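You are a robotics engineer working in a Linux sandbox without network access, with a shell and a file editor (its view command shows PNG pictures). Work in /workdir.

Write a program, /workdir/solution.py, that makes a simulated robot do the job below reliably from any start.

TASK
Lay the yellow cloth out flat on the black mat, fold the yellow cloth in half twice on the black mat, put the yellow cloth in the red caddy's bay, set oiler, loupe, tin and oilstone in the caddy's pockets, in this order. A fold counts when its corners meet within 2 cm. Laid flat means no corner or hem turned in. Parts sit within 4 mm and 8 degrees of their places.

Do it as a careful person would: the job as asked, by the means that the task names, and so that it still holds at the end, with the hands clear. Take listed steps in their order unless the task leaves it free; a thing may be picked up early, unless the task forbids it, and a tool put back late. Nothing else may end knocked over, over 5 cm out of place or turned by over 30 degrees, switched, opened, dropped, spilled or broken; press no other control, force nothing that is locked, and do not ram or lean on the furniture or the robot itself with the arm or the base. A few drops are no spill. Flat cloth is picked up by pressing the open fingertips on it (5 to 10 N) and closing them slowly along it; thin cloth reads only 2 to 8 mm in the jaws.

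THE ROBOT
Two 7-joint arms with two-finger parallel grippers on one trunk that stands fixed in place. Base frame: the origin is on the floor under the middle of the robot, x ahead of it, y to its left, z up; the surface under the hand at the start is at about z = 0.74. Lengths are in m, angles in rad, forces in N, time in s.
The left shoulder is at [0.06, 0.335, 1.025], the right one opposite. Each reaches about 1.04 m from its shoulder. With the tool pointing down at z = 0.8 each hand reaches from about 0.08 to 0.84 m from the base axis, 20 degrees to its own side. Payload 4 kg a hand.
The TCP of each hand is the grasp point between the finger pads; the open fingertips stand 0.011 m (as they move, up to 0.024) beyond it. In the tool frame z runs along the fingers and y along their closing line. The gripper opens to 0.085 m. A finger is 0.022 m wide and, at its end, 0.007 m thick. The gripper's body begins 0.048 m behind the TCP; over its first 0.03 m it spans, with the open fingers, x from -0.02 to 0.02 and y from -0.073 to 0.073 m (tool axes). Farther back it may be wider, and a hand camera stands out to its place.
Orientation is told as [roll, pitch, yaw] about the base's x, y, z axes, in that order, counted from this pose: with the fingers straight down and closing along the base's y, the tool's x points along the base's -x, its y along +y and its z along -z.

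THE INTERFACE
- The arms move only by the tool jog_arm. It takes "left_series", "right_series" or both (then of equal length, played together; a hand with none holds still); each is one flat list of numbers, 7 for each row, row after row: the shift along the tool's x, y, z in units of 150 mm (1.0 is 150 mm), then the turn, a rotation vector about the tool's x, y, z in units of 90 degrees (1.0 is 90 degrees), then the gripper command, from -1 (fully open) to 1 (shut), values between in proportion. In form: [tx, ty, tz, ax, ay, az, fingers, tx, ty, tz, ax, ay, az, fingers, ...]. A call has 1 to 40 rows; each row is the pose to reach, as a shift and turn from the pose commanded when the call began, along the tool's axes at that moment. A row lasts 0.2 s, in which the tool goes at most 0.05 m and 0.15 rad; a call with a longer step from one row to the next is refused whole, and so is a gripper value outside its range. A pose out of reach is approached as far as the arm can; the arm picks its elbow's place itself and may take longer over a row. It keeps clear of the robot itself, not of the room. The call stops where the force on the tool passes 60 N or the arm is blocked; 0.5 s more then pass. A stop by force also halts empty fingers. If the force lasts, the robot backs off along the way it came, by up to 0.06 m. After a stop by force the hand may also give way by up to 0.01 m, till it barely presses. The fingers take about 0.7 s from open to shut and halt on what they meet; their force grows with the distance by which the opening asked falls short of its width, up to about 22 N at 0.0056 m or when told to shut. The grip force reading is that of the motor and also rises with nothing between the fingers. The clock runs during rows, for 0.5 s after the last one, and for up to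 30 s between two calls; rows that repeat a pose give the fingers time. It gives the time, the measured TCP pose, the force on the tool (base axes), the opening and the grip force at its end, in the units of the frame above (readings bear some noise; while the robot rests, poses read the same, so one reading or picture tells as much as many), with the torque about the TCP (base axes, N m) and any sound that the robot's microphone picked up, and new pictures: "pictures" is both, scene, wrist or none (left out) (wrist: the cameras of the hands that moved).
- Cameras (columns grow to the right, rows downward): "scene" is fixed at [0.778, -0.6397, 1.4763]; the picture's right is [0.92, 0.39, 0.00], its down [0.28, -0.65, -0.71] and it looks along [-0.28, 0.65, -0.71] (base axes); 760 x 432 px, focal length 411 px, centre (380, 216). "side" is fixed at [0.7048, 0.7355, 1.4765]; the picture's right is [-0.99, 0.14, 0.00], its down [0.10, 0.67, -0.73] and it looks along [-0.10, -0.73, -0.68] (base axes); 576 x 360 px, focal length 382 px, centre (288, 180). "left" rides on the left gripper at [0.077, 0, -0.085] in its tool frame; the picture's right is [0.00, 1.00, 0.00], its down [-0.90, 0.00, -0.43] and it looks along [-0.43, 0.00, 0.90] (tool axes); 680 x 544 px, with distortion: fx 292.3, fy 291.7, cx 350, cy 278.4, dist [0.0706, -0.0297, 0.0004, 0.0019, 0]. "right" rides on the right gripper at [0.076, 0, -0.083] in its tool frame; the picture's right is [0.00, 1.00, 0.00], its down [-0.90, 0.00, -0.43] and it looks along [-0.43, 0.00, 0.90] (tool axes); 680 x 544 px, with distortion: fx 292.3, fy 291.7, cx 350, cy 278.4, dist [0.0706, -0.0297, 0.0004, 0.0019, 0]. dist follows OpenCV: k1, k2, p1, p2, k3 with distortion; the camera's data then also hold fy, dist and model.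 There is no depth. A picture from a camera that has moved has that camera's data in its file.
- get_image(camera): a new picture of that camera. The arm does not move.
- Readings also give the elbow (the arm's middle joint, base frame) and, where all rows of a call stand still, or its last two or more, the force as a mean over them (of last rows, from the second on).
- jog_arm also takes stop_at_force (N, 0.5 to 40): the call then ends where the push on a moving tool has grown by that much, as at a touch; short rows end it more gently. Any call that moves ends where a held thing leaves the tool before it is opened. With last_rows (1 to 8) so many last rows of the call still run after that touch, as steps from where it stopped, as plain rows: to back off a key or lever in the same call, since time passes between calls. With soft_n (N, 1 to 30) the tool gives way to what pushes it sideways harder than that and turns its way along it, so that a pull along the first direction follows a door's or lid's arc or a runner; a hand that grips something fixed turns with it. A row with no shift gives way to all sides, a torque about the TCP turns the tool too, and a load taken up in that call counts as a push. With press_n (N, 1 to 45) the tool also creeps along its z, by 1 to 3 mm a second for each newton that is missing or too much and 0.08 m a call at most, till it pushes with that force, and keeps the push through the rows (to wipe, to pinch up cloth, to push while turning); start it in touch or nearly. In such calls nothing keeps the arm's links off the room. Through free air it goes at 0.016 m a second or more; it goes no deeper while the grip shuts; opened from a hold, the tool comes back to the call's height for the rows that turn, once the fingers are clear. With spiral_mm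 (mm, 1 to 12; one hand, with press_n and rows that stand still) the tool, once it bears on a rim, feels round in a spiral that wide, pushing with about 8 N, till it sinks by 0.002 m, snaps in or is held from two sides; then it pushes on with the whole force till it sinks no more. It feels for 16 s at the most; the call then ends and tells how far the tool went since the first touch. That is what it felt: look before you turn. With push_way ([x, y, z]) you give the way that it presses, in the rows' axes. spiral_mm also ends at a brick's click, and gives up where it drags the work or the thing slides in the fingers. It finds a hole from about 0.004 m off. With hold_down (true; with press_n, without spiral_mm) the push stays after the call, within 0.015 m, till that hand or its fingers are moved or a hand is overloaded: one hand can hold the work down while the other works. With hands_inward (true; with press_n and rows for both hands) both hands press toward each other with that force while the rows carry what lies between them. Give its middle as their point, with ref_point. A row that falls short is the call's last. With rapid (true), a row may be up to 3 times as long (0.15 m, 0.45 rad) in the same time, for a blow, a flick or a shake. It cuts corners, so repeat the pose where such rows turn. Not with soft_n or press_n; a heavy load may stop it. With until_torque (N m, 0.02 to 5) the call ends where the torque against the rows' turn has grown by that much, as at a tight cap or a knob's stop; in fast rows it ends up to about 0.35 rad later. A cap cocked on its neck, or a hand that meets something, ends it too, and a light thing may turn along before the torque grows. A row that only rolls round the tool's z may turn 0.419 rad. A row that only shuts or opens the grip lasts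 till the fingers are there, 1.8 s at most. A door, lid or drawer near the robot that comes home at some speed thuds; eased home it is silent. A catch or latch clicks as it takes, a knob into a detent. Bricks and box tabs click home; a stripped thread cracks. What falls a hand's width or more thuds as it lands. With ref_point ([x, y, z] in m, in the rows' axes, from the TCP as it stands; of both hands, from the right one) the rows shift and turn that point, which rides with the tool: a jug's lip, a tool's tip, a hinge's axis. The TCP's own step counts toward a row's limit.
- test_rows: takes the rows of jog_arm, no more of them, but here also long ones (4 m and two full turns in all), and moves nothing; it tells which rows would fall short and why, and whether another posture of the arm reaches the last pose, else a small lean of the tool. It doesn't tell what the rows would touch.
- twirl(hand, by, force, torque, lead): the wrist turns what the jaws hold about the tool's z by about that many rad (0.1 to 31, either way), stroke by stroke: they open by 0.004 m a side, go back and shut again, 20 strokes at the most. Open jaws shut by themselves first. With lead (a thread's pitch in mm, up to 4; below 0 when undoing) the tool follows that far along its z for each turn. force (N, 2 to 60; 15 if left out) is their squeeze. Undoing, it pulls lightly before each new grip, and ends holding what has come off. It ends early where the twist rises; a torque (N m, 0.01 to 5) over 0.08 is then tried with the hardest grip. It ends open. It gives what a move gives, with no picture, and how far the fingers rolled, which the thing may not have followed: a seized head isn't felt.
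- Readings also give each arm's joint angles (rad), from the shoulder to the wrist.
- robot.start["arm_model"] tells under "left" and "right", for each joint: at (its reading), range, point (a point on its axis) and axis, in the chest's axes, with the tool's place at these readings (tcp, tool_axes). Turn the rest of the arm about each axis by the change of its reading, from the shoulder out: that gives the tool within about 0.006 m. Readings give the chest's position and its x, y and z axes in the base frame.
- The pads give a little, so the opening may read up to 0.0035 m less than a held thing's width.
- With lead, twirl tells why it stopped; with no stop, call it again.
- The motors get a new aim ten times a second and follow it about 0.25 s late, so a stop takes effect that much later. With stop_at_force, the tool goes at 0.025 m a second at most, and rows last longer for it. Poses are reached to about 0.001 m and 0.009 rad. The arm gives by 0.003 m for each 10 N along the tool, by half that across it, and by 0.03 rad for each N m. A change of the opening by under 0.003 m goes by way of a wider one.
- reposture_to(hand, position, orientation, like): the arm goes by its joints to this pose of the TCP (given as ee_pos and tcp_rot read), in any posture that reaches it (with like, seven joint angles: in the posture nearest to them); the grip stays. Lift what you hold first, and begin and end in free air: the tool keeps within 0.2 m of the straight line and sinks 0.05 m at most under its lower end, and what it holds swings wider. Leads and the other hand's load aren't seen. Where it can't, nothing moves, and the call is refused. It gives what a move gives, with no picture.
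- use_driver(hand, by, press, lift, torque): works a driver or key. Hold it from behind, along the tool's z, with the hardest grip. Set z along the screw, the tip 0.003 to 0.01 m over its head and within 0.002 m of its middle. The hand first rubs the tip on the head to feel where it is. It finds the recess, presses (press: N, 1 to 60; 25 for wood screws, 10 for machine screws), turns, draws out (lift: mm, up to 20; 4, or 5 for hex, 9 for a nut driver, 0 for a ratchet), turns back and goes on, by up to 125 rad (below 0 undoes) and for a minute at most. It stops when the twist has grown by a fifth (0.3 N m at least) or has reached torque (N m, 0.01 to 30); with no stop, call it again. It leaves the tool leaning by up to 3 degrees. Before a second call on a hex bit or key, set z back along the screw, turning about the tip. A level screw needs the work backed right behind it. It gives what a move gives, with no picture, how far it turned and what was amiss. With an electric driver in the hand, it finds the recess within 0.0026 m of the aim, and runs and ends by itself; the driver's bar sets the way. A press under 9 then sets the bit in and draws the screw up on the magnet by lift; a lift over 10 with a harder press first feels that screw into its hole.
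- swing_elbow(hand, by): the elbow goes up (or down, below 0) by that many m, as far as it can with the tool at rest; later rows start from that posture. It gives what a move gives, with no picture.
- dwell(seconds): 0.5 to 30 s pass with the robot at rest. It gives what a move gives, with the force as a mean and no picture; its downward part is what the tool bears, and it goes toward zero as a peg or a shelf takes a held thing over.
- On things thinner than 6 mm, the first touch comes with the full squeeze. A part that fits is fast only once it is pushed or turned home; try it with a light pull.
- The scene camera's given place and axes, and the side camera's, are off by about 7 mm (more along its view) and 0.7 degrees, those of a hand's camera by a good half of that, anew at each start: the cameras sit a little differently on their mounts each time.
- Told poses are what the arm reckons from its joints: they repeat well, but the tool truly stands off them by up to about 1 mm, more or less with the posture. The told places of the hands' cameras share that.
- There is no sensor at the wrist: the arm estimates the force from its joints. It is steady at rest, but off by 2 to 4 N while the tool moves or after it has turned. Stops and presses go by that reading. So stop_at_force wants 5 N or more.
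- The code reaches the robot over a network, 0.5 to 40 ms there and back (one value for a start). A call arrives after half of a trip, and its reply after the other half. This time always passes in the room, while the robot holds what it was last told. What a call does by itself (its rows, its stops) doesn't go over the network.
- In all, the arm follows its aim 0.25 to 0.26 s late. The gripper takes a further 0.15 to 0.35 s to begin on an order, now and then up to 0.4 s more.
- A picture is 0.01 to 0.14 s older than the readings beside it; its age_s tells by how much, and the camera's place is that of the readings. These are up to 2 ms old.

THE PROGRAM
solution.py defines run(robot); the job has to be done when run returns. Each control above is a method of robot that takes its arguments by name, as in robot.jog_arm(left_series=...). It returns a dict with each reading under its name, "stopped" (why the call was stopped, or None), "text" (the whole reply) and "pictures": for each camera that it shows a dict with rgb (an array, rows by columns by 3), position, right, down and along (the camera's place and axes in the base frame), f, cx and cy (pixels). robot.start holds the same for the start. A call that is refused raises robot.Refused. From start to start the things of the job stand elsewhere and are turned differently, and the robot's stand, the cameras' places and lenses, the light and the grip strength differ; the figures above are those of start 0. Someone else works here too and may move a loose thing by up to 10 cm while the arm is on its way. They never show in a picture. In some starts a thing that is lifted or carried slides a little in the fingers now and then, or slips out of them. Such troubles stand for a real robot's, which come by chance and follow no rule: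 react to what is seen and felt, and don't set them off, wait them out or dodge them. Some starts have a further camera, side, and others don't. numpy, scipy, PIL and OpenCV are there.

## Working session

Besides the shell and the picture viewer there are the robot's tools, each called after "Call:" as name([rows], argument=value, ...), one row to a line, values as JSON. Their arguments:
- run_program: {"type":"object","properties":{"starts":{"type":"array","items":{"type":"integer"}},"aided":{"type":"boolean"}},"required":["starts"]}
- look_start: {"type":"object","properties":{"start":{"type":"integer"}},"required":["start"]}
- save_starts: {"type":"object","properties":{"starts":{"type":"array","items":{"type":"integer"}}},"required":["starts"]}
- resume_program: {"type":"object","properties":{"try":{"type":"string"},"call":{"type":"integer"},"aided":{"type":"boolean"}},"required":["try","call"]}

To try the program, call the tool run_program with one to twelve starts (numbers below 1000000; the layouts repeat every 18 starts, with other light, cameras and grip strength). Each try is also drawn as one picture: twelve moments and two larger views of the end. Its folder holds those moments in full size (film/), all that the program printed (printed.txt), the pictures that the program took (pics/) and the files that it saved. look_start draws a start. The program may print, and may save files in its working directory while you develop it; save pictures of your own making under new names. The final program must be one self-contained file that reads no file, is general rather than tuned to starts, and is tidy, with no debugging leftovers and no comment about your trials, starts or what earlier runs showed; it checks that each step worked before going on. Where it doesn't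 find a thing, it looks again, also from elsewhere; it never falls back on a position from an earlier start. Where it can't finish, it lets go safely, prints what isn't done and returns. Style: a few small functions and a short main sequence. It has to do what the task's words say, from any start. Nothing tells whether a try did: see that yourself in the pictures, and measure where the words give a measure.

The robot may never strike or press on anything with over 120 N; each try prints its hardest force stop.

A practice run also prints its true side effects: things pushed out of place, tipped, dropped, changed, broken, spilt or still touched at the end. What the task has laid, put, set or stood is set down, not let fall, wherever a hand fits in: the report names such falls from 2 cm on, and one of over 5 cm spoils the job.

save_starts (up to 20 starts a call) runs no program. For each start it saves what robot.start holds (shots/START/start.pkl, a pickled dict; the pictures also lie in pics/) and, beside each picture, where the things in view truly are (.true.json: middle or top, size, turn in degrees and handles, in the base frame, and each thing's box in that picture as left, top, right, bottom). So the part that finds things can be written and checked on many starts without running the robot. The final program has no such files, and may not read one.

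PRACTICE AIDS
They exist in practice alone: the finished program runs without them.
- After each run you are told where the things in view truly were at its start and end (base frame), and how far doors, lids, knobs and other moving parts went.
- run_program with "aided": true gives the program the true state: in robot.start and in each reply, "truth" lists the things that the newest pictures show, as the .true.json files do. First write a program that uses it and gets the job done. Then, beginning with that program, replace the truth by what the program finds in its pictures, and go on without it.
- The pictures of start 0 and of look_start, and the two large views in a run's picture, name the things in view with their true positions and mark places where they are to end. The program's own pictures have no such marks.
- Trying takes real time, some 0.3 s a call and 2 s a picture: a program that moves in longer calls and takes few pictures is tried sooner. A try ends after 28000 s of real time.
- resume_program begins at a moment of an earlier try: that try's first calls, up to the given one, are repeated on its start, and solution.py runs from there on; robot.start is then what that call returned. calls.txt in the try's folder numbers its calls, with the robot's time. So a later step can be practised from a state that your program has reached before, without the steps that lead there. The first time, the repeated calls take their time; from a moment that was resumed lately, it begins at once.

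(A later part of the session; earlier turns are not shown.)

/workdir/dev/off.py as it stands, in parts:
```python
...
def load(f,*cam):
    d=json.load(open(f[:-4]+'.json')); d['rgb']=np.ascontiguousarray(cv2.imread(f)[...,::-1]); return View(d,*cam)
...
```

```bash
cd /workdir; cat dev/e_parts.py
```

```text
# ---------------------------------------------------------------- seeing the caddy and the parts

def rim_of(sides):
    """Points round a circle or an oblong, and the outward direction at each."""
    if len(sides) == 1:
        normals = direction(np.arange(48) * np.pi / 24).T
        return normals * sides[0] / 2, normals
    normals = direction(np.arange(48) // 12 * np.pi / 2).T
    along = np.tile(np.linspace(-0.8, 0.8, 12), 4)[:, None]
    return (normals + along * leftward(normals.T).T) * sides / 2, normals


def fit_rim(view, image, frame, rim, z, spans):
    """Move a rim onto the edges where the image rises outward; gives its frame, its oversize and the share that fits."""
    def misfit(x):
        errors = np.sum((to_frame(x[:3], edge) - points) * normals, axis=1) - x[3]
        return 1000 * np.append(errors * (rise > 0), 0.002 * (x[2] - frame[2]))

    points, normals = rim
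    x = np.append(frame, 0.0)
    for span in spans:
        across = np.arange(-span, span, 0.00025)
        probes = from_frame(x[:3], points[:, None] + across[:, None] * normals[:, None])
        index, rise = steepest(view.sample(at_height(probes, z), image), 3)
        edge = from_frame(x[:3], points + (0.00025 * index[:, None] - span) * normals)
        fit = least_squares(misfit, x, loss="cauchy", f_scale=span * 120, x_scale=0.01)
        x = fit.x
    return x[:3], x[3], np.mean((np.abs(fit.fun[:-1]) < 1) & (rise > 0))


def spot_red(view):
    """The outline of the largest red patch, or None."""
    plan = Plan((0.6, 0.0), 1.0, STRIP_Z, 0.003)
    patches = plan.outlines(cv2.morphologyEx(view.sample(plan.points, view.mask(RED)), cv2.MORPH_CLOSE, np.ones((3, 3))) > 0.5)
    return patches[0] if patches and area(patches[0]) > 0.008 else None


def spot_caddy(view):
    """The caddy's frame, with its pockets toward -x, or None."""
    outline = spot_red(view)
    if outline is None or np.abs(np.sort(box_of(outline)[1]) - np.sort(CADDY_SIDES)).max() > 0.025:
        return None
    rims = [(rim_of(part.hole)[0] + part.pocket, rim_of(part.hole)[1]) for part in PARTS]
    fits = [fit_rim(view, view.rgb[..., 0], box_of(outline)[0] + [0, 0, turn], np.hstack(rims), STRIP_Z, (0.008, 0.004, 0.003))
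            for turn in np.arange(4) * np.pi / 2]
    frame = max(fits, key=lambda fit: fit[2])[0]
    dbg("CADDY", frame.round(4), [round(fit[2], 2) for fit in fits])  #DBG
    return np.array([*frame[:2], wrap(frame[2])])


def pocket_of(caddy, part):
    return np.array([*from_frame(caddy, part.pocket), caddy[2]])


def stencils(sides, angle, step):
    """Weights that average over a patch of these sides, and over the band round it."""
    local = to_frame([0, 0, angle], Plan((0, 0), 25.001 * step, 0.0, step).points[..., :2])
    beyond = np.linalg.norm(local, axis=2) - sides[0] / 2 if len(sides) == 1 else (np.abs(local) - np.divide(sides, 2)).max(2)
    return [np.float32(zone / zone.sum()) for zone in (beyond < 0, (beyond > 0.002) & (beyond < 0.012))]


def spot_part(view, part, near, half=0.4):
    """The rough frame of a standing part in a picture, or None."""
    plan = Plan(near, half, TABLE_Z + part.level - 0.003, 0.002)
    colours = np.dstack([view.sample(plan.points, view.mask(colour)) for colour in part.colours])
    angles, scores = np.arange(0, np.pi, np.pi if len(part.sides) == 1 else np.pi / 18), []
    for angle in angles:
        patch, band = stencils(part.sides, angle, plan.step)
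        rarest = np.atleast_3d(cv2.filter2D(colours, -1, patch)).min(2)
        scores.append(np.minimum(cv2.filter2D(colours.max(2), -1, patch), 6 * rarest) - cv2.filter2D(colours[..., 0], -1, band))
    scores = np.array(scores)
    best = np.unravel_index(np.argmax(scores - 0.4 * np.linalg.norm(plan.points[..., :2] - near[:2], axis=2)), scores.shape)
    SCORE[:] = [scores[best], scores]  #DBG
    return np.array([*plan.points[best[1:]][:2], angles[best[0]]]) if scores[best] > 0.55 else None


def measure_part(view, part, near, foot=TABLE_Z):
    """The exact frame of a part that stands at the height `foot` about under the camera, or None."""
    frame = spot_part(view, part, near, 0.06)
    if frame is None:
        return None
    image = np.log(view.rgb.max(2) + 20) if BLACK in part.colours else -np.float32(view.mask(part.colours[0]))
    frame, oversize, share = fit_rim(view, image, frame, rim_of(part.sides), foot + part.level, (0.006, 0.004, 0.003))
    dbg_part("PART", part, frame, oversize, share, view)  #DBG
    return frame if share > 0.6 and abs(oversize) < 0.0015 else None


def measure_pocket(view, part, caddy):
    """The exact frame of the part's empty pocket, or None if it is not there."""
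    frame, oversize, share = fit_rim(view, view.rgb[..., 0], pocket_of(caddy, part), rim_of(part.hole), STRIP_Z, (0.007, 0.004, 0.003))
    dbg("POCKET", part.name, np.round((frame - pocket_of(caddy, part)) * 1000, 1), round(oversize * 1000, 1), round(share, 2))  #DBG
    return frame if share > 0.65 and abs(oversize) < 0.0025 else None


class Bench:
    """Where the mat, the caddy and the parts were last seen."""

    def __init__(self, rig):
        self.rig, self.parts = rig, {}
        self.mat = calibrate(rig, find_mat(rig))
        red = spot_red(rig.picture("scene"))
        self.caddy = self.mat if red is None else red.mean(0)
        self.find_caddy()
        self.survey()
        self.cloth = self.front()

    def see_cloth(self):
        """The cloth's outline, seen from about straight above."""
        for _ in range(3):
            aim, outline = self.cloth, search(self.rig, "cloth", spot_cloth, self.cloth, 0.46)
            self.cloth = box_of(outline)[0][:2]
            if np.linalg.norm(self.cloth - aim) < 0.08:
                break
        return outline

    def find_caddy(self):
        self.caddy = search(self.rig, "caddy", spot_caddy, self.caddy[:2] - [0.04, 0], 0.42)

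    def front(self):
        """The middle of the table between the robot and the caddy."""
        return self.caddy[:2] - [0.26, 0]

    def survey(self):
        view = look(self.rig, nearest_hand(self.front()), self.front(), 0.45)
        for part in PARTS:
            frame = spot_part(view, part, self.parts.get(part, self.front()))
            if frame is not None:
                self.parts[part] = frame
                dbg_part("SEEN", part, frame, 0, SCORE[0], view)  #DBG

    def obstacles(self, but=None):
        """Balls that cover the parts and the caddy's edges."""
        rims = (rim_of(BAY_SIDES + 0.004)[0] + BAY, 0.762), (rim_of(CADDY_SIDES - 0.014)[0], STRIP_Z - 0.008)
        balls = [at_height(at_height(from_frame(self.caddy, rim), z), 0.009) for rim, z in rims]
        return np.vstack(balls + [part_balls(part, frame, TABLE_Z) for part, frame in self.parts.items() if part is not but])


def part_balls(part, frame, foot):
    rim = from_frame(frame, rim_of(np.subtract(part.sides, 0.016))[0][::3])
    balls = [[*xy, foot + z] for xy in rim for z in np.linspace(0.008, part.level - 0.006, int(part.level / 0.016) + 1)]
    return at_height(balls + [[*frame[:2], foot + z] for z in np.arange(part.height - 0.008, part.level - 0.01, -0.014)], 0.01)


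# ---------------------------------------------------------------- placing the parts

def grip_pose(part, xy, foot, heading, gap=0.0):
    """The hand round a part whose foot is at this place; the camera's side is the high one."""
    p = pose(xy, foot + part.level, heading, gap, part.lean * direction(heading))
    p[:3] -= (finger_reach(part.sides[0]) - part.bite) * tool_axes(p)[:, 2]
    return p


def camera_over(p, xy):
    """The pose shifted so that its camera stands straight over this place."""
    return changed(p, shift=xy[:2] - p[:2] - (tool_axes(p) @ [0.076, 0, -0.083])[:2])


def best_grip(bench, hand, part, frame, headings):
    """Of these headings, the one that is in reach and leaves the most room round the hand."""
    def merit(heading):
        p = grip_pose(part, frame, TABLE_Z, heading, part.sides[0] + 0.012)
        in_reach = all(reachable(hand, q) and stretch(hand, q) > ARM_FOLDED for q in (changed(p, 0.06), camera_over(p, frame)))
        room = min(clearance(body(hand, p), bench.obstacles(part)), 0.015)
        return in_reach + room - 0.003 * abs(heading - outward(hand, frame))

    return max((outward(hand, frame) + wrap(heading - outward(hand, frame)) for heading in headings), key=merit)


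def holds_part(rig, hand, part):
    return rig.grip[hand] == 0 and -0.011 < rig.gap(hand) - part.sides[0] < 0.004


def pick(bench, hand, part):
    """Find the part, look at it from straight above and grip it; true if the hand has it."""
    rig, near = bench.rig, bench.parts.get(part, bench.front())
    frame = bench.parts[part] = search(rig, part.name, lambda view: spot_part(view, part, near), near, 0.36)
    headings = np.arange(-1.5, 1.6, 0.15) + outward(hand, frame) if len(part.sides) == 1 else frame[2] + np.pi * np.array([-0.5, 0.5])
    heading, gap = best_grip(bench, hand, part, frame, headings), part.sides[0] + 0.014
    over = TABLE_Z + max(part.height - part.level + 0.03, 0.07)
    rig.travel({hand: leaned(hand, camera_over(grip_pose(part, frame, TABLE_Z + 0.13, heading, gap), frame)),
                other(hand): aside(other(hand), frame)})
    rig.go(hand, camera_over(grip_pose(part, frame, over, heading, gap), frame), speed=0.15, hold=1)
    exact = measure_part(rig.picture(hand), part, frame)
    if exact is None or np.linalg.norm(exact[:2] - frame[:2]) > 0.015:
        return False
    heading += wrap(exact[2] - frame[2], np.pi)
    rig.go(hand, *[grip_pose(part, exact, foot, heading, gap) for foot in (over, TABLE_Z + 0.04)], speed=0.12)
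    if rig.go(hand, grip_pose(part, exact, TABLE_Z, heading, gap), stop_at_force=7):
        rig.go(hand, grip_pose(part, exact, TABLE_Z, heading))
    if not holds_part(rig, hand, part):
        release(rig, hand, gap)
    return holds_part(rig, hand, part)


def release(rig, hand, gap):
    p = changed(rig.pose(hand), gap=gap)
    rig.go(hand, p)
    back = -0.03 * tool_axes(p)[:, 2]
    rig.go(hand, changed(p, back[2], back[:2]), leaned(hand, changed(p, 0.13, back[:2])), speed=0.12)


def lift_needed(obstacles, hand, part, p):
    """How far this pose must be raised for the hand and the part that it holds to be clear."""
    held = part_balls(part, [*tips_at(p)[:2], p[3] + np.pi / 2], tips_at(p)[2] + part.bite - part.level)
    balls = np.vstack([body(hand, changed(p, gap=part.sides[0])), held])
    return next((lift for lift in np.arange(0, 0.12, 0.005) if clearance(balls + [0, 0, lift, 0], obstacles) > 0.003), 0.12)


def carry_part(bench, hand, part, goal):
    """Take the part to the goal at the goal's height, round other things rather than over them; true if it is still held."""
    start, obstacles, shares, ways = bench.rig.pose(hand), bench.obstacles(part), np.linspace(0, 1, 15), []
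    start[2] = goal[2]
    for bend in (0, 0.04, -0.04, 0.08, -0.08, 0.12, -0.12):
        way = start + np.outer(shares, goal - start)
        way[:, :2] += np.outer(bend * np.sin(np.pi * shares), leftward(unit((goal - start)[:2])))
        way[:, 2] += ndimage.maximum_filter1d([lift_needed(obstacles, hand, part, p) for p in way], 3)
        ways.append((way[:, 2].max() + way[:, 2].mean() + 0.1 * abs(bend), way))
    bench.rig.go(hand, *[leaned(hand, p) for p in min(ways, key=lambda way: way[0])[1]], speed=0.1, hold=1)
    return holds_part(bench.rig, hand, part)


def over_pocket(bench, hand, part):
    """Carry the part to the caddy and measure its pocket; gives the pose that seats it, or None."""
    rig, pocket = bench.rig, pocket_of(bench.caddy, part)
    headings = [part.heading] if part.lean else [side * part.heading + turn for side in (-1, 1) for turn in (0, np.pi)]
    heading = best_grip(bench, hand, part, pocket, pocket[2] + np.array(headings))
    if not carry_part(bench, hand, part, camera_over(grip_pose(part, pocket, STRIP_Z + 0.012, heading), pocket)):
        return None
    exact = measure_pocket(rig.picture(hand), part, bench.caddy)
    if exact is None:
        return None
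    bench.caddy[:2] += (exact - pocket)[:2]
    return grip_pose(part, exact, FLOOR_Z, heading)


def seat(rig, hand, part, seated):
    """Lower the part into its pocket, feeling round for it if it meets the rim; true if it went in."""
    rig.go(hand, changed(seated, rig.pose(hand)[2] - seated[2]), speed=0.1)
    rig.go(hand, changed(seated, 0.02), changed(seated, -0.001), speed=0.015, stop_at_force=6)
    if holds_part(rig, hand, part) and rig.pose(hand)[2] > seated[2] + 0.005:
        rig.play({hand: [rig.pose(hand)] * 5}, press_n=8, spiral_mm=5, push_way=downward(rig, [hand]))
    return rig.pose(hand)[2] < seated[2] + 0.011


def put_back(bench, hand, part, picked):
    """Stand the part where it was taken from."""
    if carry_part(bench, hand, part, changed(picked, 0.032)):
        bench.rig.go(hand, changed(picked, -0.002), stop_at_force=6)


def sits(bench, hand, part):
    """Whether the part is seen upright at the bottom of its pocket."""
    pocket = pocket_of(bench.caddy, part)
    p = camera_over(pose(pocket, 0.9, outward(hand, pocket), FULL_GAP), pocket)
    bench.rig.travel({hand: leaned(hand, p), other(hand): aside(other(hand), pocket)})
    frame = measure_part(bench.rig.picture(hand), part, pocket, FLOOR_Z)
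    askew = frame is None or (len(part.sides) == 2 and abs(wrap(frame[2] - pocket[2], np.pi)) > 0.1)
    return not askew and np.linalg.norm(frame[:2] - pocket[:2]) < 0.004


def set_part(bench, part):
    """Set a part in its pocket."""
    rig, hand = bench.rig, nearest_hand(bench.caddy)
    for _ in range(6):
        if not pick(bench, hand, part):
            continue
        picked = rig.pose(hand)
        seated = over_pocket(bench, hand, part)
        if (seated is None or not seat(rig, hand, part, seated)) and holds_part(rig, hand, part):
            put_back(bench, hand, part, picked)
        release(rig, hand, part.sides[0] + 0.005)
        if sits(bench, hand, part):
            bench.parts[part] = pocket_of(bench.caddy, part)
            return
        bench.find_caddy()
    raise Failure(f"the {part.name} does not sit in its pocket")
SCORE = []  #DBG
```

```bash
cd /workdir; cat dev/e35.py dev/t35.sh dev/e31.py dev/res.py dev/shown.sh dev/mk.sh dev/x_common.py
```

```text
C0 = []
def rel(tag, rig):
    shot(rig); c = np.array(TRUTH["yellow cloth"]["own_corners"])
    dbg("HELD", tag, [round(rig.gap(h) * 1000, 1) for h in HANDS], rig.state['right_grasp_force'], np.round((c - C0[0])[:, 0] * 1000).astype(int).tolist())

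def shot(rig, hand="right"):
    v = rig.picture(hand); u = v.pixels(tips_at(rig.pose(hand))).astype(int); _N[1] += 1
    cv2.imwrite(f"c{_N[1]:02d}.jpg", v.rgb[u[1] - 70:u[1] + 50, u[0] - 80:u[0] + 80, ::-1][::-1, ::-1].clip(0, 255).astype(np.uint8), [1, 95])

def crease_pinches(bench, outline, fold, turn):
    corners = full_corners(outline)[0]
    middles = corners[2:].mean(0), corners[:2].mean(0)
    inwards = np.outer([1, -1], unit(middles[1] - middles[0]))
    spots = [middle + (inset - depth_in(outline, middle)) * inward for middle, inward, inset in zip(middles, inwards, INSETS)]
    GAPS = np.array(SEGS) * np.linalg.norm(corners[1] - corners[0]) / 18 + MORE
    for splay in np.arange(0, 2 * MAX_LEAN, 0.02):
        splays = min(SHARE * splay, 0.66), splay - min(SHARE * splay, 0.66)
        poses = {hand: on_tips(hand, spot, MAT_Z, bearing(-inward), gap, inward, s * inward)
                 for hand, spot, inward, gap, s in zip(HANDS, spots, inwards, GAPS, splays)}
        if feasible([poses], bench.obstacles()):
            dbg("HELD splay", np.round(splays, 2))
            return poses, splays
    return None, None

def halving_stations(bench, poses, splays, fold, turn):
    def station(xy, height, roll, yaw):
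        spin, wishes = Rotation.from_euler("xz", [roll, yaw]), {}
        for hand, p in poses.items():
            place = at_height(xy, MAT_Z + height) + spin.apply(tips_at(p) - pivot)
            wishes[hand] = (place, place[2], *attitude(spin.as_matrix() @ tool_axes(p), p[3]))
        return arranged(wishes, bench.obstacles())

    mat, pivot = bench.mat, tips_at(poses["right"])
    start, way, top = np.array([mat[0] + fold.start[0], pivot[1]]), direction(fold.way), fold.hang + 0.03
    up = [station(pivot[:2], 0.06, 0.6 * TILT, 0), station(pivot[:2], 0.085, TILT, 0), station(pivot[:2], top, TILT, 0), station(start, top, TILT, 0)]
    slant = (0, fold.hang, 0), (0.55, 0.71 * fold.hang, 0.4), (1, fold.low, 1), (1.17, fold.low, 1)
    return up, [station(start + part * fold.run * way, height, TILT * (1 - share), -TILT * share * way[0]) for part, height, share in slant]

def shut_along(rig, poses, ends, press):
    rows, count = {}, int(max(abs(rig.gap(hand) - end) for hand, end in ends.items()) / 0.0035) + 2
    for hand, p in poses.items():
        p = changed(p, rig.pose(hand)[2] - regapped(p, rig.gap(hand))[2])
        gaps = np.linspace(rig.gap(hand), ends[hand], count) if hand in ends else np.full(count, rig.grip[hand])
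        rows[hand] = [regapped(p, gap) for gap in np.pad(gaps, (2, 2), "edge")]
    return rig.play(rows, press_n=press, push_way=downward(rig, poses))

@guarded
def run(robot):
    bench = resumed(robot); rig = bench.rig
    outline = bench.see_cloth(); C0.append(np.array(TRUTH["yellow cloth"]["own_corners"]))
    poses, splay = crease_pinches(bench, outline, F2, 0)
    up, down = ([{h: changed(p, gap=HOLD[h == 'right']) for h, p in st.items()} for st in part] for part in halving_stations(bench, poses, splay, F2, 0))
    touch_down(rig, poses)
    for k, (ends, press) in enumerate(ORDER):
        if press >= 1:
            any(shut_along(rig, poses, ends, press) for _ in range(12))
        else:
            carry(rig, [{h: changed(regapped(poses[h], gap), press) for h, gap in ends.items()}], speed=0.03, hold=1)
        if k == len(ORDER) - 1: rel("step", rig)
    if FAST:
        carry(rig, up + down, speed=FAST)
    else:
        for st in [up]:
            carry(rig, st, speed=0.1); rel("lift", rig); dbg_held("up")
        carry(rig, down, speed=0.1)
    rel("laid", rig); c = np.array(TRUTH["yellow cloth"]["own_corners"])
    dbg("HELD laid", np.round((c - c.mean(0))[:, :2] * 1000).astype(int).tolist(), "SPREAD", np.linalg.norm((c[:, None] - c)[..., :2], axis=2).max().round(3))
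    bench.cloth = np.mean(let_go(rig, HANDS, 0.02), axis=0) - 0.07 * direction(F2.way)
    is_packet(bench.see_cloth()); dbg_cloth("end", bench)
    for _ in range(PUSHES):
        c = np.array(TRUTH["yellow cloth"]["own_corners"])[:, :2]; k = c[:, 0].argmin(); goal = np.median(c[:, 0])
        at = lambda x, dy: on_tips("right", (x, c[k, 1] + dy), MAT_Z - 0.001, 0.0, 0.012)
        touch_down(rig, {"right": at(c[k, 0] - 0.025, 0.025)})
        rig.go("right", at(c[k, 0] - 0.025, 0.025), at(c[k, 0] - 0.008, 0.025), at(goal - 0.003, 0.01), speed=0.03); shot(rig); dbg_held("pushed")
        let_go(rig, ["right"], 0.012)
        is_packet(bench.see_cloth()); dbg_cloth("end", bench)
#!/bin/bash
cd /workdir; python3 dev/res.py 064_start7@104,064_start1@103,057_start15@111 "F2=FOLDS[1]._replace(start=(-0.17,0),way=0.0,lean=0.0,hang=0.115,run=0.15)" "SHARE=0.5; INSETS=(0.013,0.018); SEGS=(2,2); MORE=0.005; FAST=0; HOLD=(0,0); TILT=0.6" "ORDER=[({'left':0},9),({'right':0},9)]" "$@"; dev/mk.sh /tmp/res.py dev/e35.py >/dev/null

def snap(rig, tag, xy):
    dbg_note(rig, tag); dbg_snap(rig, "scene", [*xy[:2], MAT_Z + 0.02], 55)

def halve(bench, outline, fold):
    rig, turn = bench.rig, fold.turn * side_of(bench.mat)
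    poses, splay = crease_pinches(bench, outline, fold, turn)
    dbg_held("strip")
    if poses and pinch(rig, poses):
        dbg_note(rig, "pinched " + str([rig.gap("left"), rig.gap("right")]))
        up, down = halving_stations(bench, rig.poses(), splay, fold, turn)
        way = direction(bench.mat[2] + fold.way)
        carry(rig, up, speed=0.1, hold=2)
        dbg_note(rig, "up")
        carry(rig, down, speed=0.1)
        dbg_note(rig, "laid")
        if fold.stroke:
            carry(rig, [{hand: changed(p, 0, run * way, OPEN) for hand, p in down[-1].items()}
                        for run in (0.001, 0.002, 0.003, 0.004, fold.stroke)], speed=0.04)
        bench.cloth = np.mean(let_go(rig, HANDS, 0.02), axis=0) - 0.07 * way


def stow(bench, outline):
    rig, corners, hand = bench.rig, full_corners(outline)[0], nearest_hand(bench.caddy)
    middle, inward = corners[1:3].mean(0), unit(corners[0] - corners[1])
    p = level_pinch(hand, middle + (DEPTH - depth_in(outline, middle)) * inward, bearing(leftward(inward)), GAP3, -1.57)
    dbg_cloth("stow", bench, {hand: p})
    if not (feasible([{hand: p}], bench.obstacles()) and pinch(rig, {hand: p})):
        return
    dbg("HELD gaps", rig.gap(hand)); dbg_note(rig, "pinched")
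    begun = to_frame(bench.caddy, tips_at(p)[:2])
    route = [(begun + [(BAY[0] - begun[0]) * np.sin(a), 0.1 * (np.cos(a) - 1)], 0.02, -a) for a in np.linspace(0, np.pi / 2, 6)[1:]]
    route += [(BAY + [0, y], height, -np.pi / 2) for y, height in ((0.16, 0.04), (0.06, 0.04), (-0.02, 0.025), (-0.075, 0.01))]
    level = p[3] + wrap(bench.caddy[2] - bearing(-inward))
    path = [on_tips(hand, from_frame(bench.caddy, xy), MAT_Z + height, level + heading, 0.0) for xy, height, heading in route]
    for part in (path[:5], path[5:7], path[7:]):
        rig.go(hand, *part, speed=0.08)
        snap(rig, "tow", part[-1][:2] + [0, 0.05])
    bench.cloth = let_go(rig, [hand], 0.025)[0] + [0, 0.06]

@guarded
def run(robot):
    bench = resumed(robot); rig = bench.rig
    halve(bench, bench.see_cloth(), F2); outline = bench.see_cloth(); dbg_snap(rig, "scene", [*bench.cloth, MAT_Z], 50)
    if is_packet(outline) and GAP3:
        stow(bench, outline); is_packet(bench.see_cloth())
    dbg_cloth("end", bench)

def shut_along(rig, poses, only=None):
    rows, count = {}, int(max(map(rig.gap, only or poses)) / STEP) + 2
    for hand, p in poses.items():
        p = changed(p, rig.pose(hand)[2] - regapped(p, rig.gap(hand))[2])
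        gaps = np.linspace(rig.gap(hand), 0, count) if only is None or hand in only else np.full(count, rig.grip[hand])
        rows[hand] = [regapped(p, gap) for gap in np.pad(gaps, (WAIT, 2), "edge")]
    return rig.play(rows, press_n=PRESS, push_way=downward(rig, poses))

def pinch(rig, poses):
    touch_down(rig, poses)
    for only in (ORDER if len(poses) == 2 else [None]):
        any(shut_along(rig, poses, only) for _ in range(12))
        dbg_note(rig, "shut " + str([rig.gap(h) for h in poses]))
    rise(rig, poses, 0.022, gap=0, speed=0.04)
    return True

def shut_along(rig, poses, ends):
    rows, count = {}, int(max(abs(rig.gap(hand) - end) for hand, end in ends.items()) / STEP) + 2
    for hand, p in poses.items():
        p = changed(p, rig.pose(hand)[2] - regapped(p, rig.gap(hand))[2])
        gaps = np.linspace(rig.gap(hand), ends[hand], count) if hand in ends else np.full(count, rig.grip[hand])
        rows[hand] = [regapped(p, gap) for gap in np.pad(gaps, (WAIT, 2), "edge")]
    return rig.play(rows, press_n=PRESS, push_way=downward(rig, poses))

def pinch(rig, poses):
    touch_down(rig, poses)
    for step in (ORDER if len(poses) == 2 else [{h: 0 for h in poses}]):
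        if isinstance(step, dict):
            any(shut_along(rig, poses, step) for _ in range(12))
        else:
            hands, *steps = step
            carry(rig, [{hand: changed(regapped(poses[hand], gap), dz) for hand in hands} for dz, gap in steps], speed=0.04)
            continue
        dbg_note(rig, "shut " + str([rig.gap(h) for h in poses]))
    carry(rig, [{h: changed(regapped(p, 0), 0.022) for h, p in poses.items()}], speed=0.04)
    return True
import sys,re,glob,pickle,json,numpy as np
# res.py TRY@CALL[,TRY@CALL...] [lines] : constants for resumed runs -> /tmp/res.py
out=[]
for item in sys.argv[1].split(','):
    name,call=item.split('@'); d=f'/workdir/runs/{name}'; call=int(call)
    eye=json.load(open(sorted(glob.glob(d+'/pics/*_scene.json'))[0]))['position']
    m=re.search(r'^STATE (.*)$',open(d+'/log.txt').read(),re.M) or re.search(r'^STATE=(.*)$',open(d+'/solution.py').read(),re.M)
    S=eval(m[1]); P=min((pickle.load(open(f,'rb')) for f in glob.glob(d+'/d*.pkl')),key=lambda p:abs(p['call']-call))
    S['parts']={k:np.round(v,4).tolist() for k,v in P['parts'].items()}; S['cloth']=((P['outline'].min(0)+P['outline'].max(0))/2).round(3).tolist()
    out.append(dict(S,call=call,eye=eye))
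open('/tmp/res.py','w').write(f"\nSTATES={out}\n"+'\n'.join(sys.argv[2:])+'\n')
#!/bin/bash
# shown.sh N COLS W [CUT] : report and montage of the newest N runs
cd /workdir; F=""
for R in $(ls -d runs/* | tail -$1); do echo "== $R"; grep -E "^(CLOTH|HELD|PINCH|SLIP|EXC|[A-Za-z.]*Error|  File|.*Failure)|Force stop|blocked" $R/log.txt | sed -E 's/hems \[[^]]*\] //; s/, /,/g' | cut -c1-${4:-170}
F="$F $(ls $R/[cdp][0-9]*.jpg | awk -F/ '{print substr($NF,2) " " $0}' | sort -n | cut -d' ' -f2)"; done
python3 dev/mont.py /tmp/m.png $2 $3 $F; date
#!/bin/bash
# mk.sh main.py : debug build
cd /workdir; cat dev/a_head.py dev/b_motion.py dev/c_vision.py dev/d_cloth.py $(ls dev/e_parts.py 2>/dev/null) dev/dbg.py "$@" > solution.py; python3 dev/lint.py solution.py; date

def probe(rig, tag):
    v = rig.picture("scene")
    c = np.array(TRUTH["yellow cloth"]["own_corners"]); t = np.mean([tips_at(rig.pose(h)) for h in HANDS if rig.grip[h] == 0] or [[0, 0, 0]], 0)
    dbg("HELD", tag, "tip", np.round(t * 1000 - [0, 0, 743]).astype(int).tolist(), np.round((c - [t[0], t[1], MAT_Z]) * 1000).astype(int).tolist(), "xy spread", int(1000 * np.linalg.norm((c[:, None] - c)[..., :2], axis=2).max()))
    if not t.any(): return
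    u = v.pixels(t * [1, 1, 0.5] + [0, 0.03, 0.37]).astype(int)
    _N[1] += 1
    cv2.imwrite(f"p{_N[1]:02d}.jpg", v.rgb[max(u[1] - 55, 0):u[1] + 55, u[0] - 55:u[0] + 55, ::-1], [1, 98])

def path(rig, poses, way, PATH, side=0):
    for seg in PATH:
        rig.move({hand: [on_tips(hand, tips_at(p)[:2] + x * way + (s[0] if s else 0) * leftward(way), MAT_Z + h, p[3], 0, lean=lean * way) for x, h, lean, *s in seg] for hand, p in poses.items()}, speed=0.1)
        probe(rig, str(seg[-1]))
    let_go(rig, list(poses))


def wrist_pic(rig, hand):
    v = rig.picture(hand); _N[1] += 1; cv2.imwrite(f"c{_N[1]:02d}.jpg", v.rgb[130:470, 180:520, ::-1], [1, 95])

def corner_pinch(hand, corner, inward, lean=0.0, depth=0.013, gap=0.07):
    out = outward(hand, corner)
    heading = out + wrap(bearing(inward) - out, np.pi)
    way = direction(heading)
    p = on_tips(hand, corner + depth * inward, MAT_Z, heading, gap, way, lean * way)
    return on_tips(hand, corner + depth * inward + way * min(0.04 * np.linalg.norm(p[4:6]), 0.008), MAT_Z, heading, gap, way, lean * way)

from scipy.optimize import minimize
def arranged(wishes, obstacles, room=0.03):
    def poses(x, more=0):
        return {h: tips_pose(w[0], w[1], w[2], max(w[3], more), w[4] + l) for (h, w), l in zip(wishes.items(), x.reshape(-1, 2))}
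    def slack(x):
        ps = poses(x, room)
        return np.array([arms_apart(ps) - 0.01] + [v for h, p in ps.items() for v in (ARM_REACH - 0.002 - np.linalg.norm(arm_joints(h, p)[1] - SHOULDER[h]), clearance(body(h, p), obstacles) - 0.005)]) * 10
    x0 = np.zeros(4)
    r = minimize(lambda x: x @ x, x0, constraints={"type": "ineq", "fun": slack}, method="SLSQP", options={"maxiter": 25, "ftol": 1e-4})
    if min(w[1] for w in wishes.values()) < MAT_Z + 0.03: dbg("HELD arranged", [np.round(p[4:6], 2).tolist() for p in poses(r.x).values()], slack(r.x).min().round(3))
    return poses(r.x)

def result(rig, mat, tag="end"):
    rig.picture("scene"); N = np.array(TRUTH["yellow cloth"]["centre"][:2])
    v = look(rig, nearest_hand(N), N, 0.3)
    plan = Plan(N, 0.12 if TRUTH["yellow cloth"]["lies_open"] < 0.4 else 0.18, MAT_Z + 0.006, 0.0005)
    im = np.ascontiguousarray(v.sample(plan.points).astype(np.uint8)[..., ::-1])
    for k, col in zip(TRUTH["yellow cloth"]["own_corners"], ((0, 0, 255), (0, 255, 0), (255, 0, 255), (255, 255, 0))):
        cv2.circle(im, tuple(int(round(x)) for x in (v.ground(v.pixels(np.array(k)), MAT_Z + 0.006)[0] - plan.origin) / plan.step), 5, col, 1)
    _N[1] += 1; cv2.imwrite(f"c{_N[1]:02d}.jpg", im.transpose(1, 0, 2)[::-1, ::-1], [1, 95])
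    probe(rig, f"{tag} open {TRUTH['yellow cloth']['lies_open']} top {TRUTH['yellow cloth']['top_z']}")

def turned(p, rotvec, xy, z, gap=0.0):
    """The pose p turned about base axes, with its fingertips at xy and z."""
    axes = Rotation.from_rotvec(rotvec).as_matrix() @ tool_axes(p)
    lean = unit(axes[:2, 2]) * np.arccos(-axes[2, 2])
    side = Rotation.from_rotvec([-lean[1], lean[0], 0]).apply(axes[:, 0])
    return tips_pose(xy, z, p[3] + wrap(bearing(side) - p[3]), gap, lean)

def flipped(p, way, pitch, splay, xy, z, gap=0.0):
    axis = at_height(leftward(way), 0.0)
    fingers = tool_axes(p)[:, 2]
    q = turned(p, splay * unit(np.cross(fingers, axis * np.sign(axis @ fingers))), xy, z)
    return turned(q, pitch * axis, xy, z, gap)
```

```bash
cd /workdir; python3 - <<'E'
import pickle
s=pickle.load(open('shots/0/start.pkl','rb'))
m=s['arm_model']['right']
print(m.keys() if hasattr(m,'keys') else m)
for j in m.get('joints',[]): print(j)
E
for s in 7 1 8 12 3; do echo == $s; grep -E "^(CLOTH|FLAT|STRIP|STATE)" runs/064_start$s/log.txt | sed -E 's/hems \[[^]]*\] //; s/, /,/g; s/.cameras.*.mat.:/mat/' | cut -c1-170 | grep -B3 -A1 -E "fold1|STATE" | head -12; done
```

```text
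dict_keys(['at', 'range', 'point', 'axis', 'slides', 'tcp', 'tool_axes'])
== 7
STATE {mat [0.67096,0.14471,0.00126],'caddy': [0.70136,-0.21012,8e-05]}
FLAT? 0.24 [0.116 0.214 0.043 0.178] False
--
CLOTH drag -1 [[0.582,-0.051,0.744],[0.82,-0.027,0.75],[0.808,0.259,0.745],[0.552,0.242,0.748]] 0.88 0.772 spread 0.384 #74
FLAT? 1.013 [0.275 0.296 0.272 0.296] True
CLOTH iron -1 [[0.488,-0.029,0.744],[0.762,-0.028,0.75],[0.764,0.268,0.744],[0.489,0.265,0.749]] 1.0 0.752 spread 0.405 #82
CLOTH fold1 [[0.488,-0.029,0.744],[0.762,-0.028,0.75],[0.764,0.268,0.744],[0.489,0.266,0.749]] 1.0 0.752 spread 0.405 #90
STRIP? 0.522 [0.3   0.137 0.301 0.136] [0.144 0.305]
--
CLOTH drag -1 [[0.841,0.262,0.753],[0.572,0.262,0.751],[0.57,-0.033,0.747],[0.832,-0.022,0.755]] 0.98 0.755 spread 0.401 #234
FLAT? 1.014 [0.273 0.288 0.277 0.293] True
CLOTH iron -1 [[0.761,0.268,0.753],[0.49,0.265,0.751],[0.489,-0.029,0.747],[0.752,-0.019,0.755]] 1.0 0.755 spread 0.403 #244
== 1
STATE {mat [0.67017,0.09641,0.00278],'caddy': [0.70055,-0.25915,0.00047]}
FLAT? 0.241 [0.122 0.186 0.06  0.162] False
--
CLOTH drag -1 [[0.564,0.2,0.755],[0.583,-0.073,0.75],[0.838,-0.057,0.744],[0.853,0.188,0.745]] 0.89 0.761 spread 0.376 #74
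FLAT? 1.023 [0.296 0.273 0.294 0.277] True
CLOTH iron -1 [[0.488,0.21,0.753],[0.489,-0.066,0.745],[0.785,-0.064,0.744],[0.78,0.209,0.746]] 1.0 0.753 spread 0.404 #82
CLOTH fold1 [[0.488,0.211,0.751],[0.489,-0.066,0.745],[0.785,-0.064,0.744],[0.78,0.209,0.746]] 1.0 0.751 spread 0.405 #90
STRIP? 0.524 [0.282 0.145 0.279 0.148] [0.156 0.288]
== 8
STATE {mat [0.67,0.0435,0.00191],'caddy': [0.6998,-0.3109,-0.0011]}
FLAT? 0.254 [0.158 0.142 0.114 0.142] False
--
CLOTH drag -1 [[0.855,-0.114,0.744],[0.851,0.152,0.747],[0.557,0.149,0.75],[0.562,-0.123,0.744]] 0.99 0.751 spread 0.399 #84
FLAT? 1.017 [0.297 0.274 0.296 0.27 ] True
CLOTH iron -1 [[0.785,-0.118,0.744],[0.783,0.155,0.747],[0.488,0.152,0.749],[0.488,-0.119,0.744]] 0.99 0.75 spread 0.403 #92
CLOTH fold1 [[0.785,-0.118,0.744],[0.783,0.155,0.747],[0.487,0.153,0.748],[0.489,-0.12,0.744]] 0.99 0.75 spread 0.403 #100
STRIP? 0.528 [0.276 0.148 0.28  0.147] [0.156 0.286]
== 12
STATE {mat [0.67119,-0.35511,0.00673],'caddy': [0.70138,-0.71055,0.00509]}
FLAT? 0.22 [0.076 0.154 0.094 0.157] False
--
CLOTH drag -1 [[0.622,-0.141,0.744],[0.537,-0.401,0.745],[0.827,-0.459,0.744],[0.794,-0.279,0.745]] 0.84 0.785 spread 0.378 #95
FLAT? 1.012 [0.299 0.268 0.297 0.272] True
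CLOTH iron -1 [[0.486,-0.193,0.745],[0.487,-0.468,0.745],[0.785,-0.465,0.744],[0.782,-0.199,0.754]] 0.98 0.757 spread 0.404 #105
CLOTH fold1 [[0.487,-0.192,0.744],[0.487,-0.467,0.744],[0.785,-0.465,0.744],[0.782,-0.199,0.754]] 0.98 0.757 spread 0.404 #113
STRIP? 0.521 [0.277 0.15  0.278 0.149] [0.284 0.154]
--
CLOTH drag -1 [[0.575,-0.183,0.756],[0.843,-0.184,0.744],[0.844,-0.474,0.751],[0.571,-0.474,0.744]] 0.98 0.756 spread 0.398 #240
FLAT? 1.007 [0.274 0.294 0.273 0.292] True
CLOTH iron -1 [[0.491,-0.189,0.755],[0.76,-0.183,0.746],[0.766,-0.477,0.75],[0.494,-0.479,0.744]] 0.99 0.755 spread 0.398 #248
== 3
STATE {mat [0.71945,0.09471,-0.00102],'caddy': [0.74995,-0.26063,-0.00325]}
FLAT? 0.236 [0.12  0.197 0.066 0.15 ] False
--
CLOTH iron 1 [[0.537,-0.075,0.753],[0.799,-0.068,0.761],[0.807,0.218,0.744],[0.536,0.216,0.744]] 1.0 0.761 spread 0.398 #125
FLAT? 1.009 [0.268 0.294 0.268 0.295] True
CLOTH iron -1 [[0.537,-0.075,0.753],[0.799,-0.068,0.761],[0.807,0.218,0.744],[0.536,0.216,0.744]] 1.0 0.761 spread 0.398 #133
CLOTH fold1 [[0.535,-0.079,0.749],[0.799,-0.068,0.761],[0.807,0.218,0.744],[0.534,0.216,0.745]] 1.0 0.761 spread 0.403 #141
STRIP? 0.521 [0.3   0.138 0.3   0.131] [0.145 0.306]
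```

```bash
cd /workdir; python3 - <<'E'
import pickle
s=pickle.load(open('shots/0/start.pkl','rb'))
print(s['arm_model']['right']['range'])
E
cat dev/off.py dev/fake.py dev/mont.py; grep -A16 "CLOTH fold1" runs/064_start7/log.txt | head -18 | cut -c1-230; ls runs/064_start7/d*.jpg | head -12
```

```text
[[-3.05433, 3.05433], [-2.19911, 2.19911], [-3.05433, 3.05433], [0.03491, 2.53073], [-3.05433, 3.05433], [-2.04204, 2.04204], [-3.05433, 3.05433]]
# offline helpers
import json,glob,os,sys,re
import cv2,numpy as np
src=''.join(open('/workdir/dev/'+f).read() for f in ('a_head.py','b_motion.py','c_vision.py','d_cloth.py','e_parts.py') if os.path.exists('/workdir/dev/'+f))
exec(src)
def dbg(*a): pass
def load(f,*cam):
    d=json.load(open(f[:-4]+'.json')); d['rgb']=np.ascontiguousarray(cv2.imread(f)[...,::-1]); return View(d,*cam)
def truth0(s):
    th={}
    for f in glob.glob(f'/workdir/shots/{s%18}/pics/*.true.json'):
        for t in json.load(open(f))['things']: th[t['name']]=t
    return th
def mounts(run):
    L=open(f'/workdir/runs/{run}/log.txt').read()
    return dict(zip(HANDS,[np.array(eval(x)[:6]) for x in re.findall(r'^mount (\[.*?\])',L,re.M)]))
import pickle
def calib(run,h):
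    f=f'/workdir/runs/{run}/calib_{h}.pkl'
    if not os.path.exists(f):
        fs=[x for x in sorted(glob.glob(f'/workdir/runs/{run}/pics/*_{h}.png')) if not os.path.basename(x).startswith('000')][:4]
        t=np.r_[truth0(int(run.split('start')[1]))['black mat']['top'][:2],0]
        m,mat=fit_mount([load(x) for x in fs],t+[0.003,0.003,0])
        grey=np.median([load(x).sample(Plan(mat,0.14,MAT_Z,0.005).points) for x in fs],axis=(0,1,2))
        pickle.dump((m,mat,grey),open(f,'wb'))
    return pickle.load(open(f,'rb'))
def st(run):
    L=open(f'/workdir/runs/{run}/log.txt').read(); return eval(re.search(r'^STATE (.*)$',L,re.M)[1])
def vw(run,f):
    f=glob.glob(f'/workdir/runs/{run}/pics/{f}*.png')[0] if '/' not in f else f
    h=f.split('_')[-1][:-4]
    return load(f,*[np.array(x) for x in st(run)['cameras'].get(h,())])
def dbg_part(*a): pass
OILER,LOUPE,TIN,OILSTONE=PARTS; LAST=[]
def dbg_cloth(*a): pass
NM={"oiler": "small oiler", "loupe": "black loupe", "tin": "marking blue tin", "oilstone": "orange oilstone"}
def bench_of(s):
    t=truth0(s); b=Bench.__new__(Bench); b.mat=np.r_[t['black mat']['top'][:2],0]; b.caddy=b.mat+[0.03,-0.355,0]
    b.parts={p:np.r_[t[NM[p.name]]['centre'][:2],np.radians(t[NM[p.name]].get('turn',0))] for p in PARTS if NM[p.name] in t}
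    return b
# kinematic stand-in for the robot, to catch slips in the code before a real try
import pickle,glob,json,numpy as np
from scipy.spatial.transform import Rotation as R_
class Fake:
    class Refused(Exception): pass
    def __init__(s,n):
        s.start=pickle.load(open(f'/workdir/shots/{n}/start.pkl','rb'))
        s.start['truth']=[t for f in glob.glob(f'/workdir/shots/{n}/pics/*.true.json') for t in json.load(open(f))['things']]
        s.st=dict(s.start)
    def jog_arm(s,**k):
        s.st=dict(s.st); D=np.diag([-1.,1,-1])
        for h in ('left','right'):
            if h+'_series' in k:
                rows=np.array(k[h+'_series']).reshape(-1,7); assert len(rows)<=40
                pr=np.vstack([np.zeros(7),rows])
                assert np.linalg.norm(np.diff(pr[:,:3],axis=0),axis=1).max()*.15<=.05,'step'
                Rs=R_.from_rotvec(pr[:,3:6]*np.pi/2); assert (Rs[:-1].inv()*Rs[1:]).magnitude().max()<=.15,'turn'
                A=R_.from_euler('xyz',s.st[h+'_tcp_rot']).as_matrix()@D
                s.st[h+'_ee_pos']=list(s.st[h+'_ee_pos']+A@rows[-1,:3]*.15)
                s.st[h+'_tcp_rot']=list(R_.from_matrix(A@Rs[-1].as_matrix()@D).as_euler('xyz'))
                s.st[h+'_finger_gap']=max((1-rows[-1,6])/2*.085,.002)
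        s.st['time']+=.2*len(rows)+.5
        return s.st
import sys,cv2,numpy as np,glob
# mont.py out cols width files...
out,cols,w=sys.argv[1],int(sys.argv[2]),int(sys.argv[3])
ims=[]
for f in sys.argv[4:]:
    im=cv2.imread(f)
    if im is None: continue
    s=w/im.shape[1]
    im=cv2.resize(im,(w,int(im.shape[0]*s)),interpolation=cv2.INTER_AREA if s<1 else cv2.INTER_CUBIC)
    lab=f.replace('runs/','').replace('/pics','').replace('.png','').replace('.jpg','').replace('start','s')
    cv2.putText(im,lab,(4,14),0,0.45,(0,255,0),1)
    ims.append(im)
H=max(i.shape[0] for i in ims)
ims=[np.pad(i,((0,H-i.shape[0]),(0,0),(0,0))) for i in ims]
while len(ims)%cols: ims.append(ims[0]*0)
cv2.imwrite(out,np.vstack([np.hstack(ims[i:i+cols]) for i in range(0,len(ims),cols)]))
CLOTH fold1 [[0.488, -0.029, 0.744], [0.762, -0.028, 0.75], [0.764, 0.268, 0.744], [0.489, 0.266, 0.749]] 1.0 0.752 hems [0.274, 0.296, 0.275, 0.295] spread 0.405 #90
  #91 t=211.7 real=429  | r [0.628, -0.018, 0.886, 1.568, -0.005, -0.002] gap=0.0404 F=[-0.4, 2.9, 1.5] | l [0.626, 0.253, 0.886, 1.573, 0.0, -0.002] gap=0.0416 F=[0.1, -1.1, -0.8]
  #92 t=212.8 real=430  | l [0.627, 0.255, 0.821, 1.573, 0.0, -0.003] gap=0.04 F=[0.7, -1.3, -0.3] | r [0.627, -0.016, 0.821, 1.568, -0.001, 0.004] gap=0.0404 F=[-0.1, 3.6, 2.2]
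  #93 t=215.3 real=432 {'stop_at_force': 10} | l [0.627, 0.255, 0.772, 1.573, 0.0, -0.002] gap=0.04 F=[-0.5, 0.2, 0.1] | r [0.627, -0.018, 0.772, 1.577, 0.005, 0.0] gap=0.0404 F=[-1.1, -1.3, 0.1]
  #94 t=220.6 real=446 {'press_n': 9, 'push_way': [0.0010000029583188692, -0.0024999986458480107, 0.9999963749938567]} | l [0.629, 0.254, 0.769, 1.568, 0.007, 0.002] gap=0.0044 F=[0.4, -1.2, 1.9] | r [0.628, -0.016, 0.769, 1.568, 
  #95 t=227.8 real=467 {'press_n': 9, 'push_way': [-0.002000010916710368, -0.003499985854107272, 0.9999918749946692]} | l [0.629, 0.254, 0.769, 1.573, 0.011, -0.003] gap=0.0023 F=[-0.4, -0.4, 9.0] | r [0.628, -0.016, 0.769, 1.566,
  #96 t=229.0 real=471  | l [0.627, 0.254, 0.786, 1.573, 0.005, 0.0] gap=0.0023 F=[-1.1, 0.1, 0.3] | r [0.628, -0.017, 0.785, 1.568, 0.005, -0.0] gap=0.0023 F=[-0.5, -1.5, -2.5] MISS 0.006 q=[0.325, 1.103, -0.468, 0.967, 0.457, 1.
  #97 t=235.8 real=495  | l [0.77, -0.043, 0.92, 0.004, 0.447, 0.017] gap=0.0023 F=[-0.4, 0.0, -0.9] | r [0.512, -0.051, 0.919, 0.005, -0.008, 0.298] gap=0.0023 F=[2.6, -2.3, -2.6]
  #98 t=239.2 real=505  | l [0.778, 0.149, 0.778, -0.007, 0.2, 0.3] gap=0.0023 F=[-0.2, 0.0, 0.5] | r [0.512, 0.147, 0.777, -0.006, 0.006, 0.408] gap=0.0023 F=[1.7, -2.7, -0.5]
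HELD laid [[783, 156, 12], [512, 157, 11]] [[493, 53, 3], [499, 36, 7], [795, 34, 1], [792, 37, 1]]
  #100 t=241.7 real=514  | l [0.776, 0.194, 0.779, 0.004, 0.201, 0.31] gap=0.0152 F=[-0.3, 0.4, -0.2] | r [0.51, 0.192, 0.776, -0.005, 0.006, 0.406] gap=0.0156 F=[1.5, -2.4, -2.4]
  #101 t=242.4 real=515  | l [0.776, 0.194, 0.778, 0.002, 0.202, 0.31] gap=0.0152 F=[-0.2, 0.3, -1.2] | r [0.509, 0.191, 0.776, -0.005, 0.006, 0.408] gap=0.0156 F=[1.4, -1.8, -2.4]
  #102 t=243.9 real=517  | l [0.776, 0.196, 0.902, 0.009, 0.201, 0.275] gap=0.0152 F=[-0.6, -1.5, 1.1] | r [0.51, 0.19, 0.899, -0.006, 0.015, 0.448] gap=0.0156 F=[2.6, -1.3, -1.9]
  #103 t=247.2 real=520  | l [0.615, 0.143, 1.117, -0.335, 0.029, -0.008] gap=0.0852 F=[-0.2, 0.6, 0.2] | r [0.45, -0.228, 1.0, 0.266, -0.004, 0.002] gap=0.0852 F=[1.1, -3.2, -2.1]
STRIP? 0.522 [0.3   0.137 0.301 0.136] [0.144 0.305]
CLOTH fold2 [[0.494, 0.053, 0.748], [0.495, 0.049, 0.753], [0.792, 0.037, 0.746], [0.792, 0.038, 0.744]] 0.51 0.754 hems [0.004, 0.297, 0.001, 0.298] spread 0.298 #104
  #105 t=252.1 real=526  | r [0.643, 0.055, 0.883, 1.535, 0.024, 0.498] gap=0.0699 F=[1.0, 1.5, -1.4] | l [0.648, 0.161, 0.884, -1.612, -0.017, -0.501] gap=0.0705 F=[0.4, 0.7, 1.0]
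--
runs/064_start7/d01.jpg
runs/064_start7/d02.jpg
runs/064_start7/d03.jpg
runs/064_start7/d04.jpg
runs/064_start7/d05.jpg
runs/064_start7/d06.jpg
runs/064_start7/d07.jpg
runs/064_start7/d08.jpg
runs/064_start7/d09.jpg
runs/064_start7/d10.jpg
runs/064_start7/d11.jpg
runs/064_start7/d12.jpg
```

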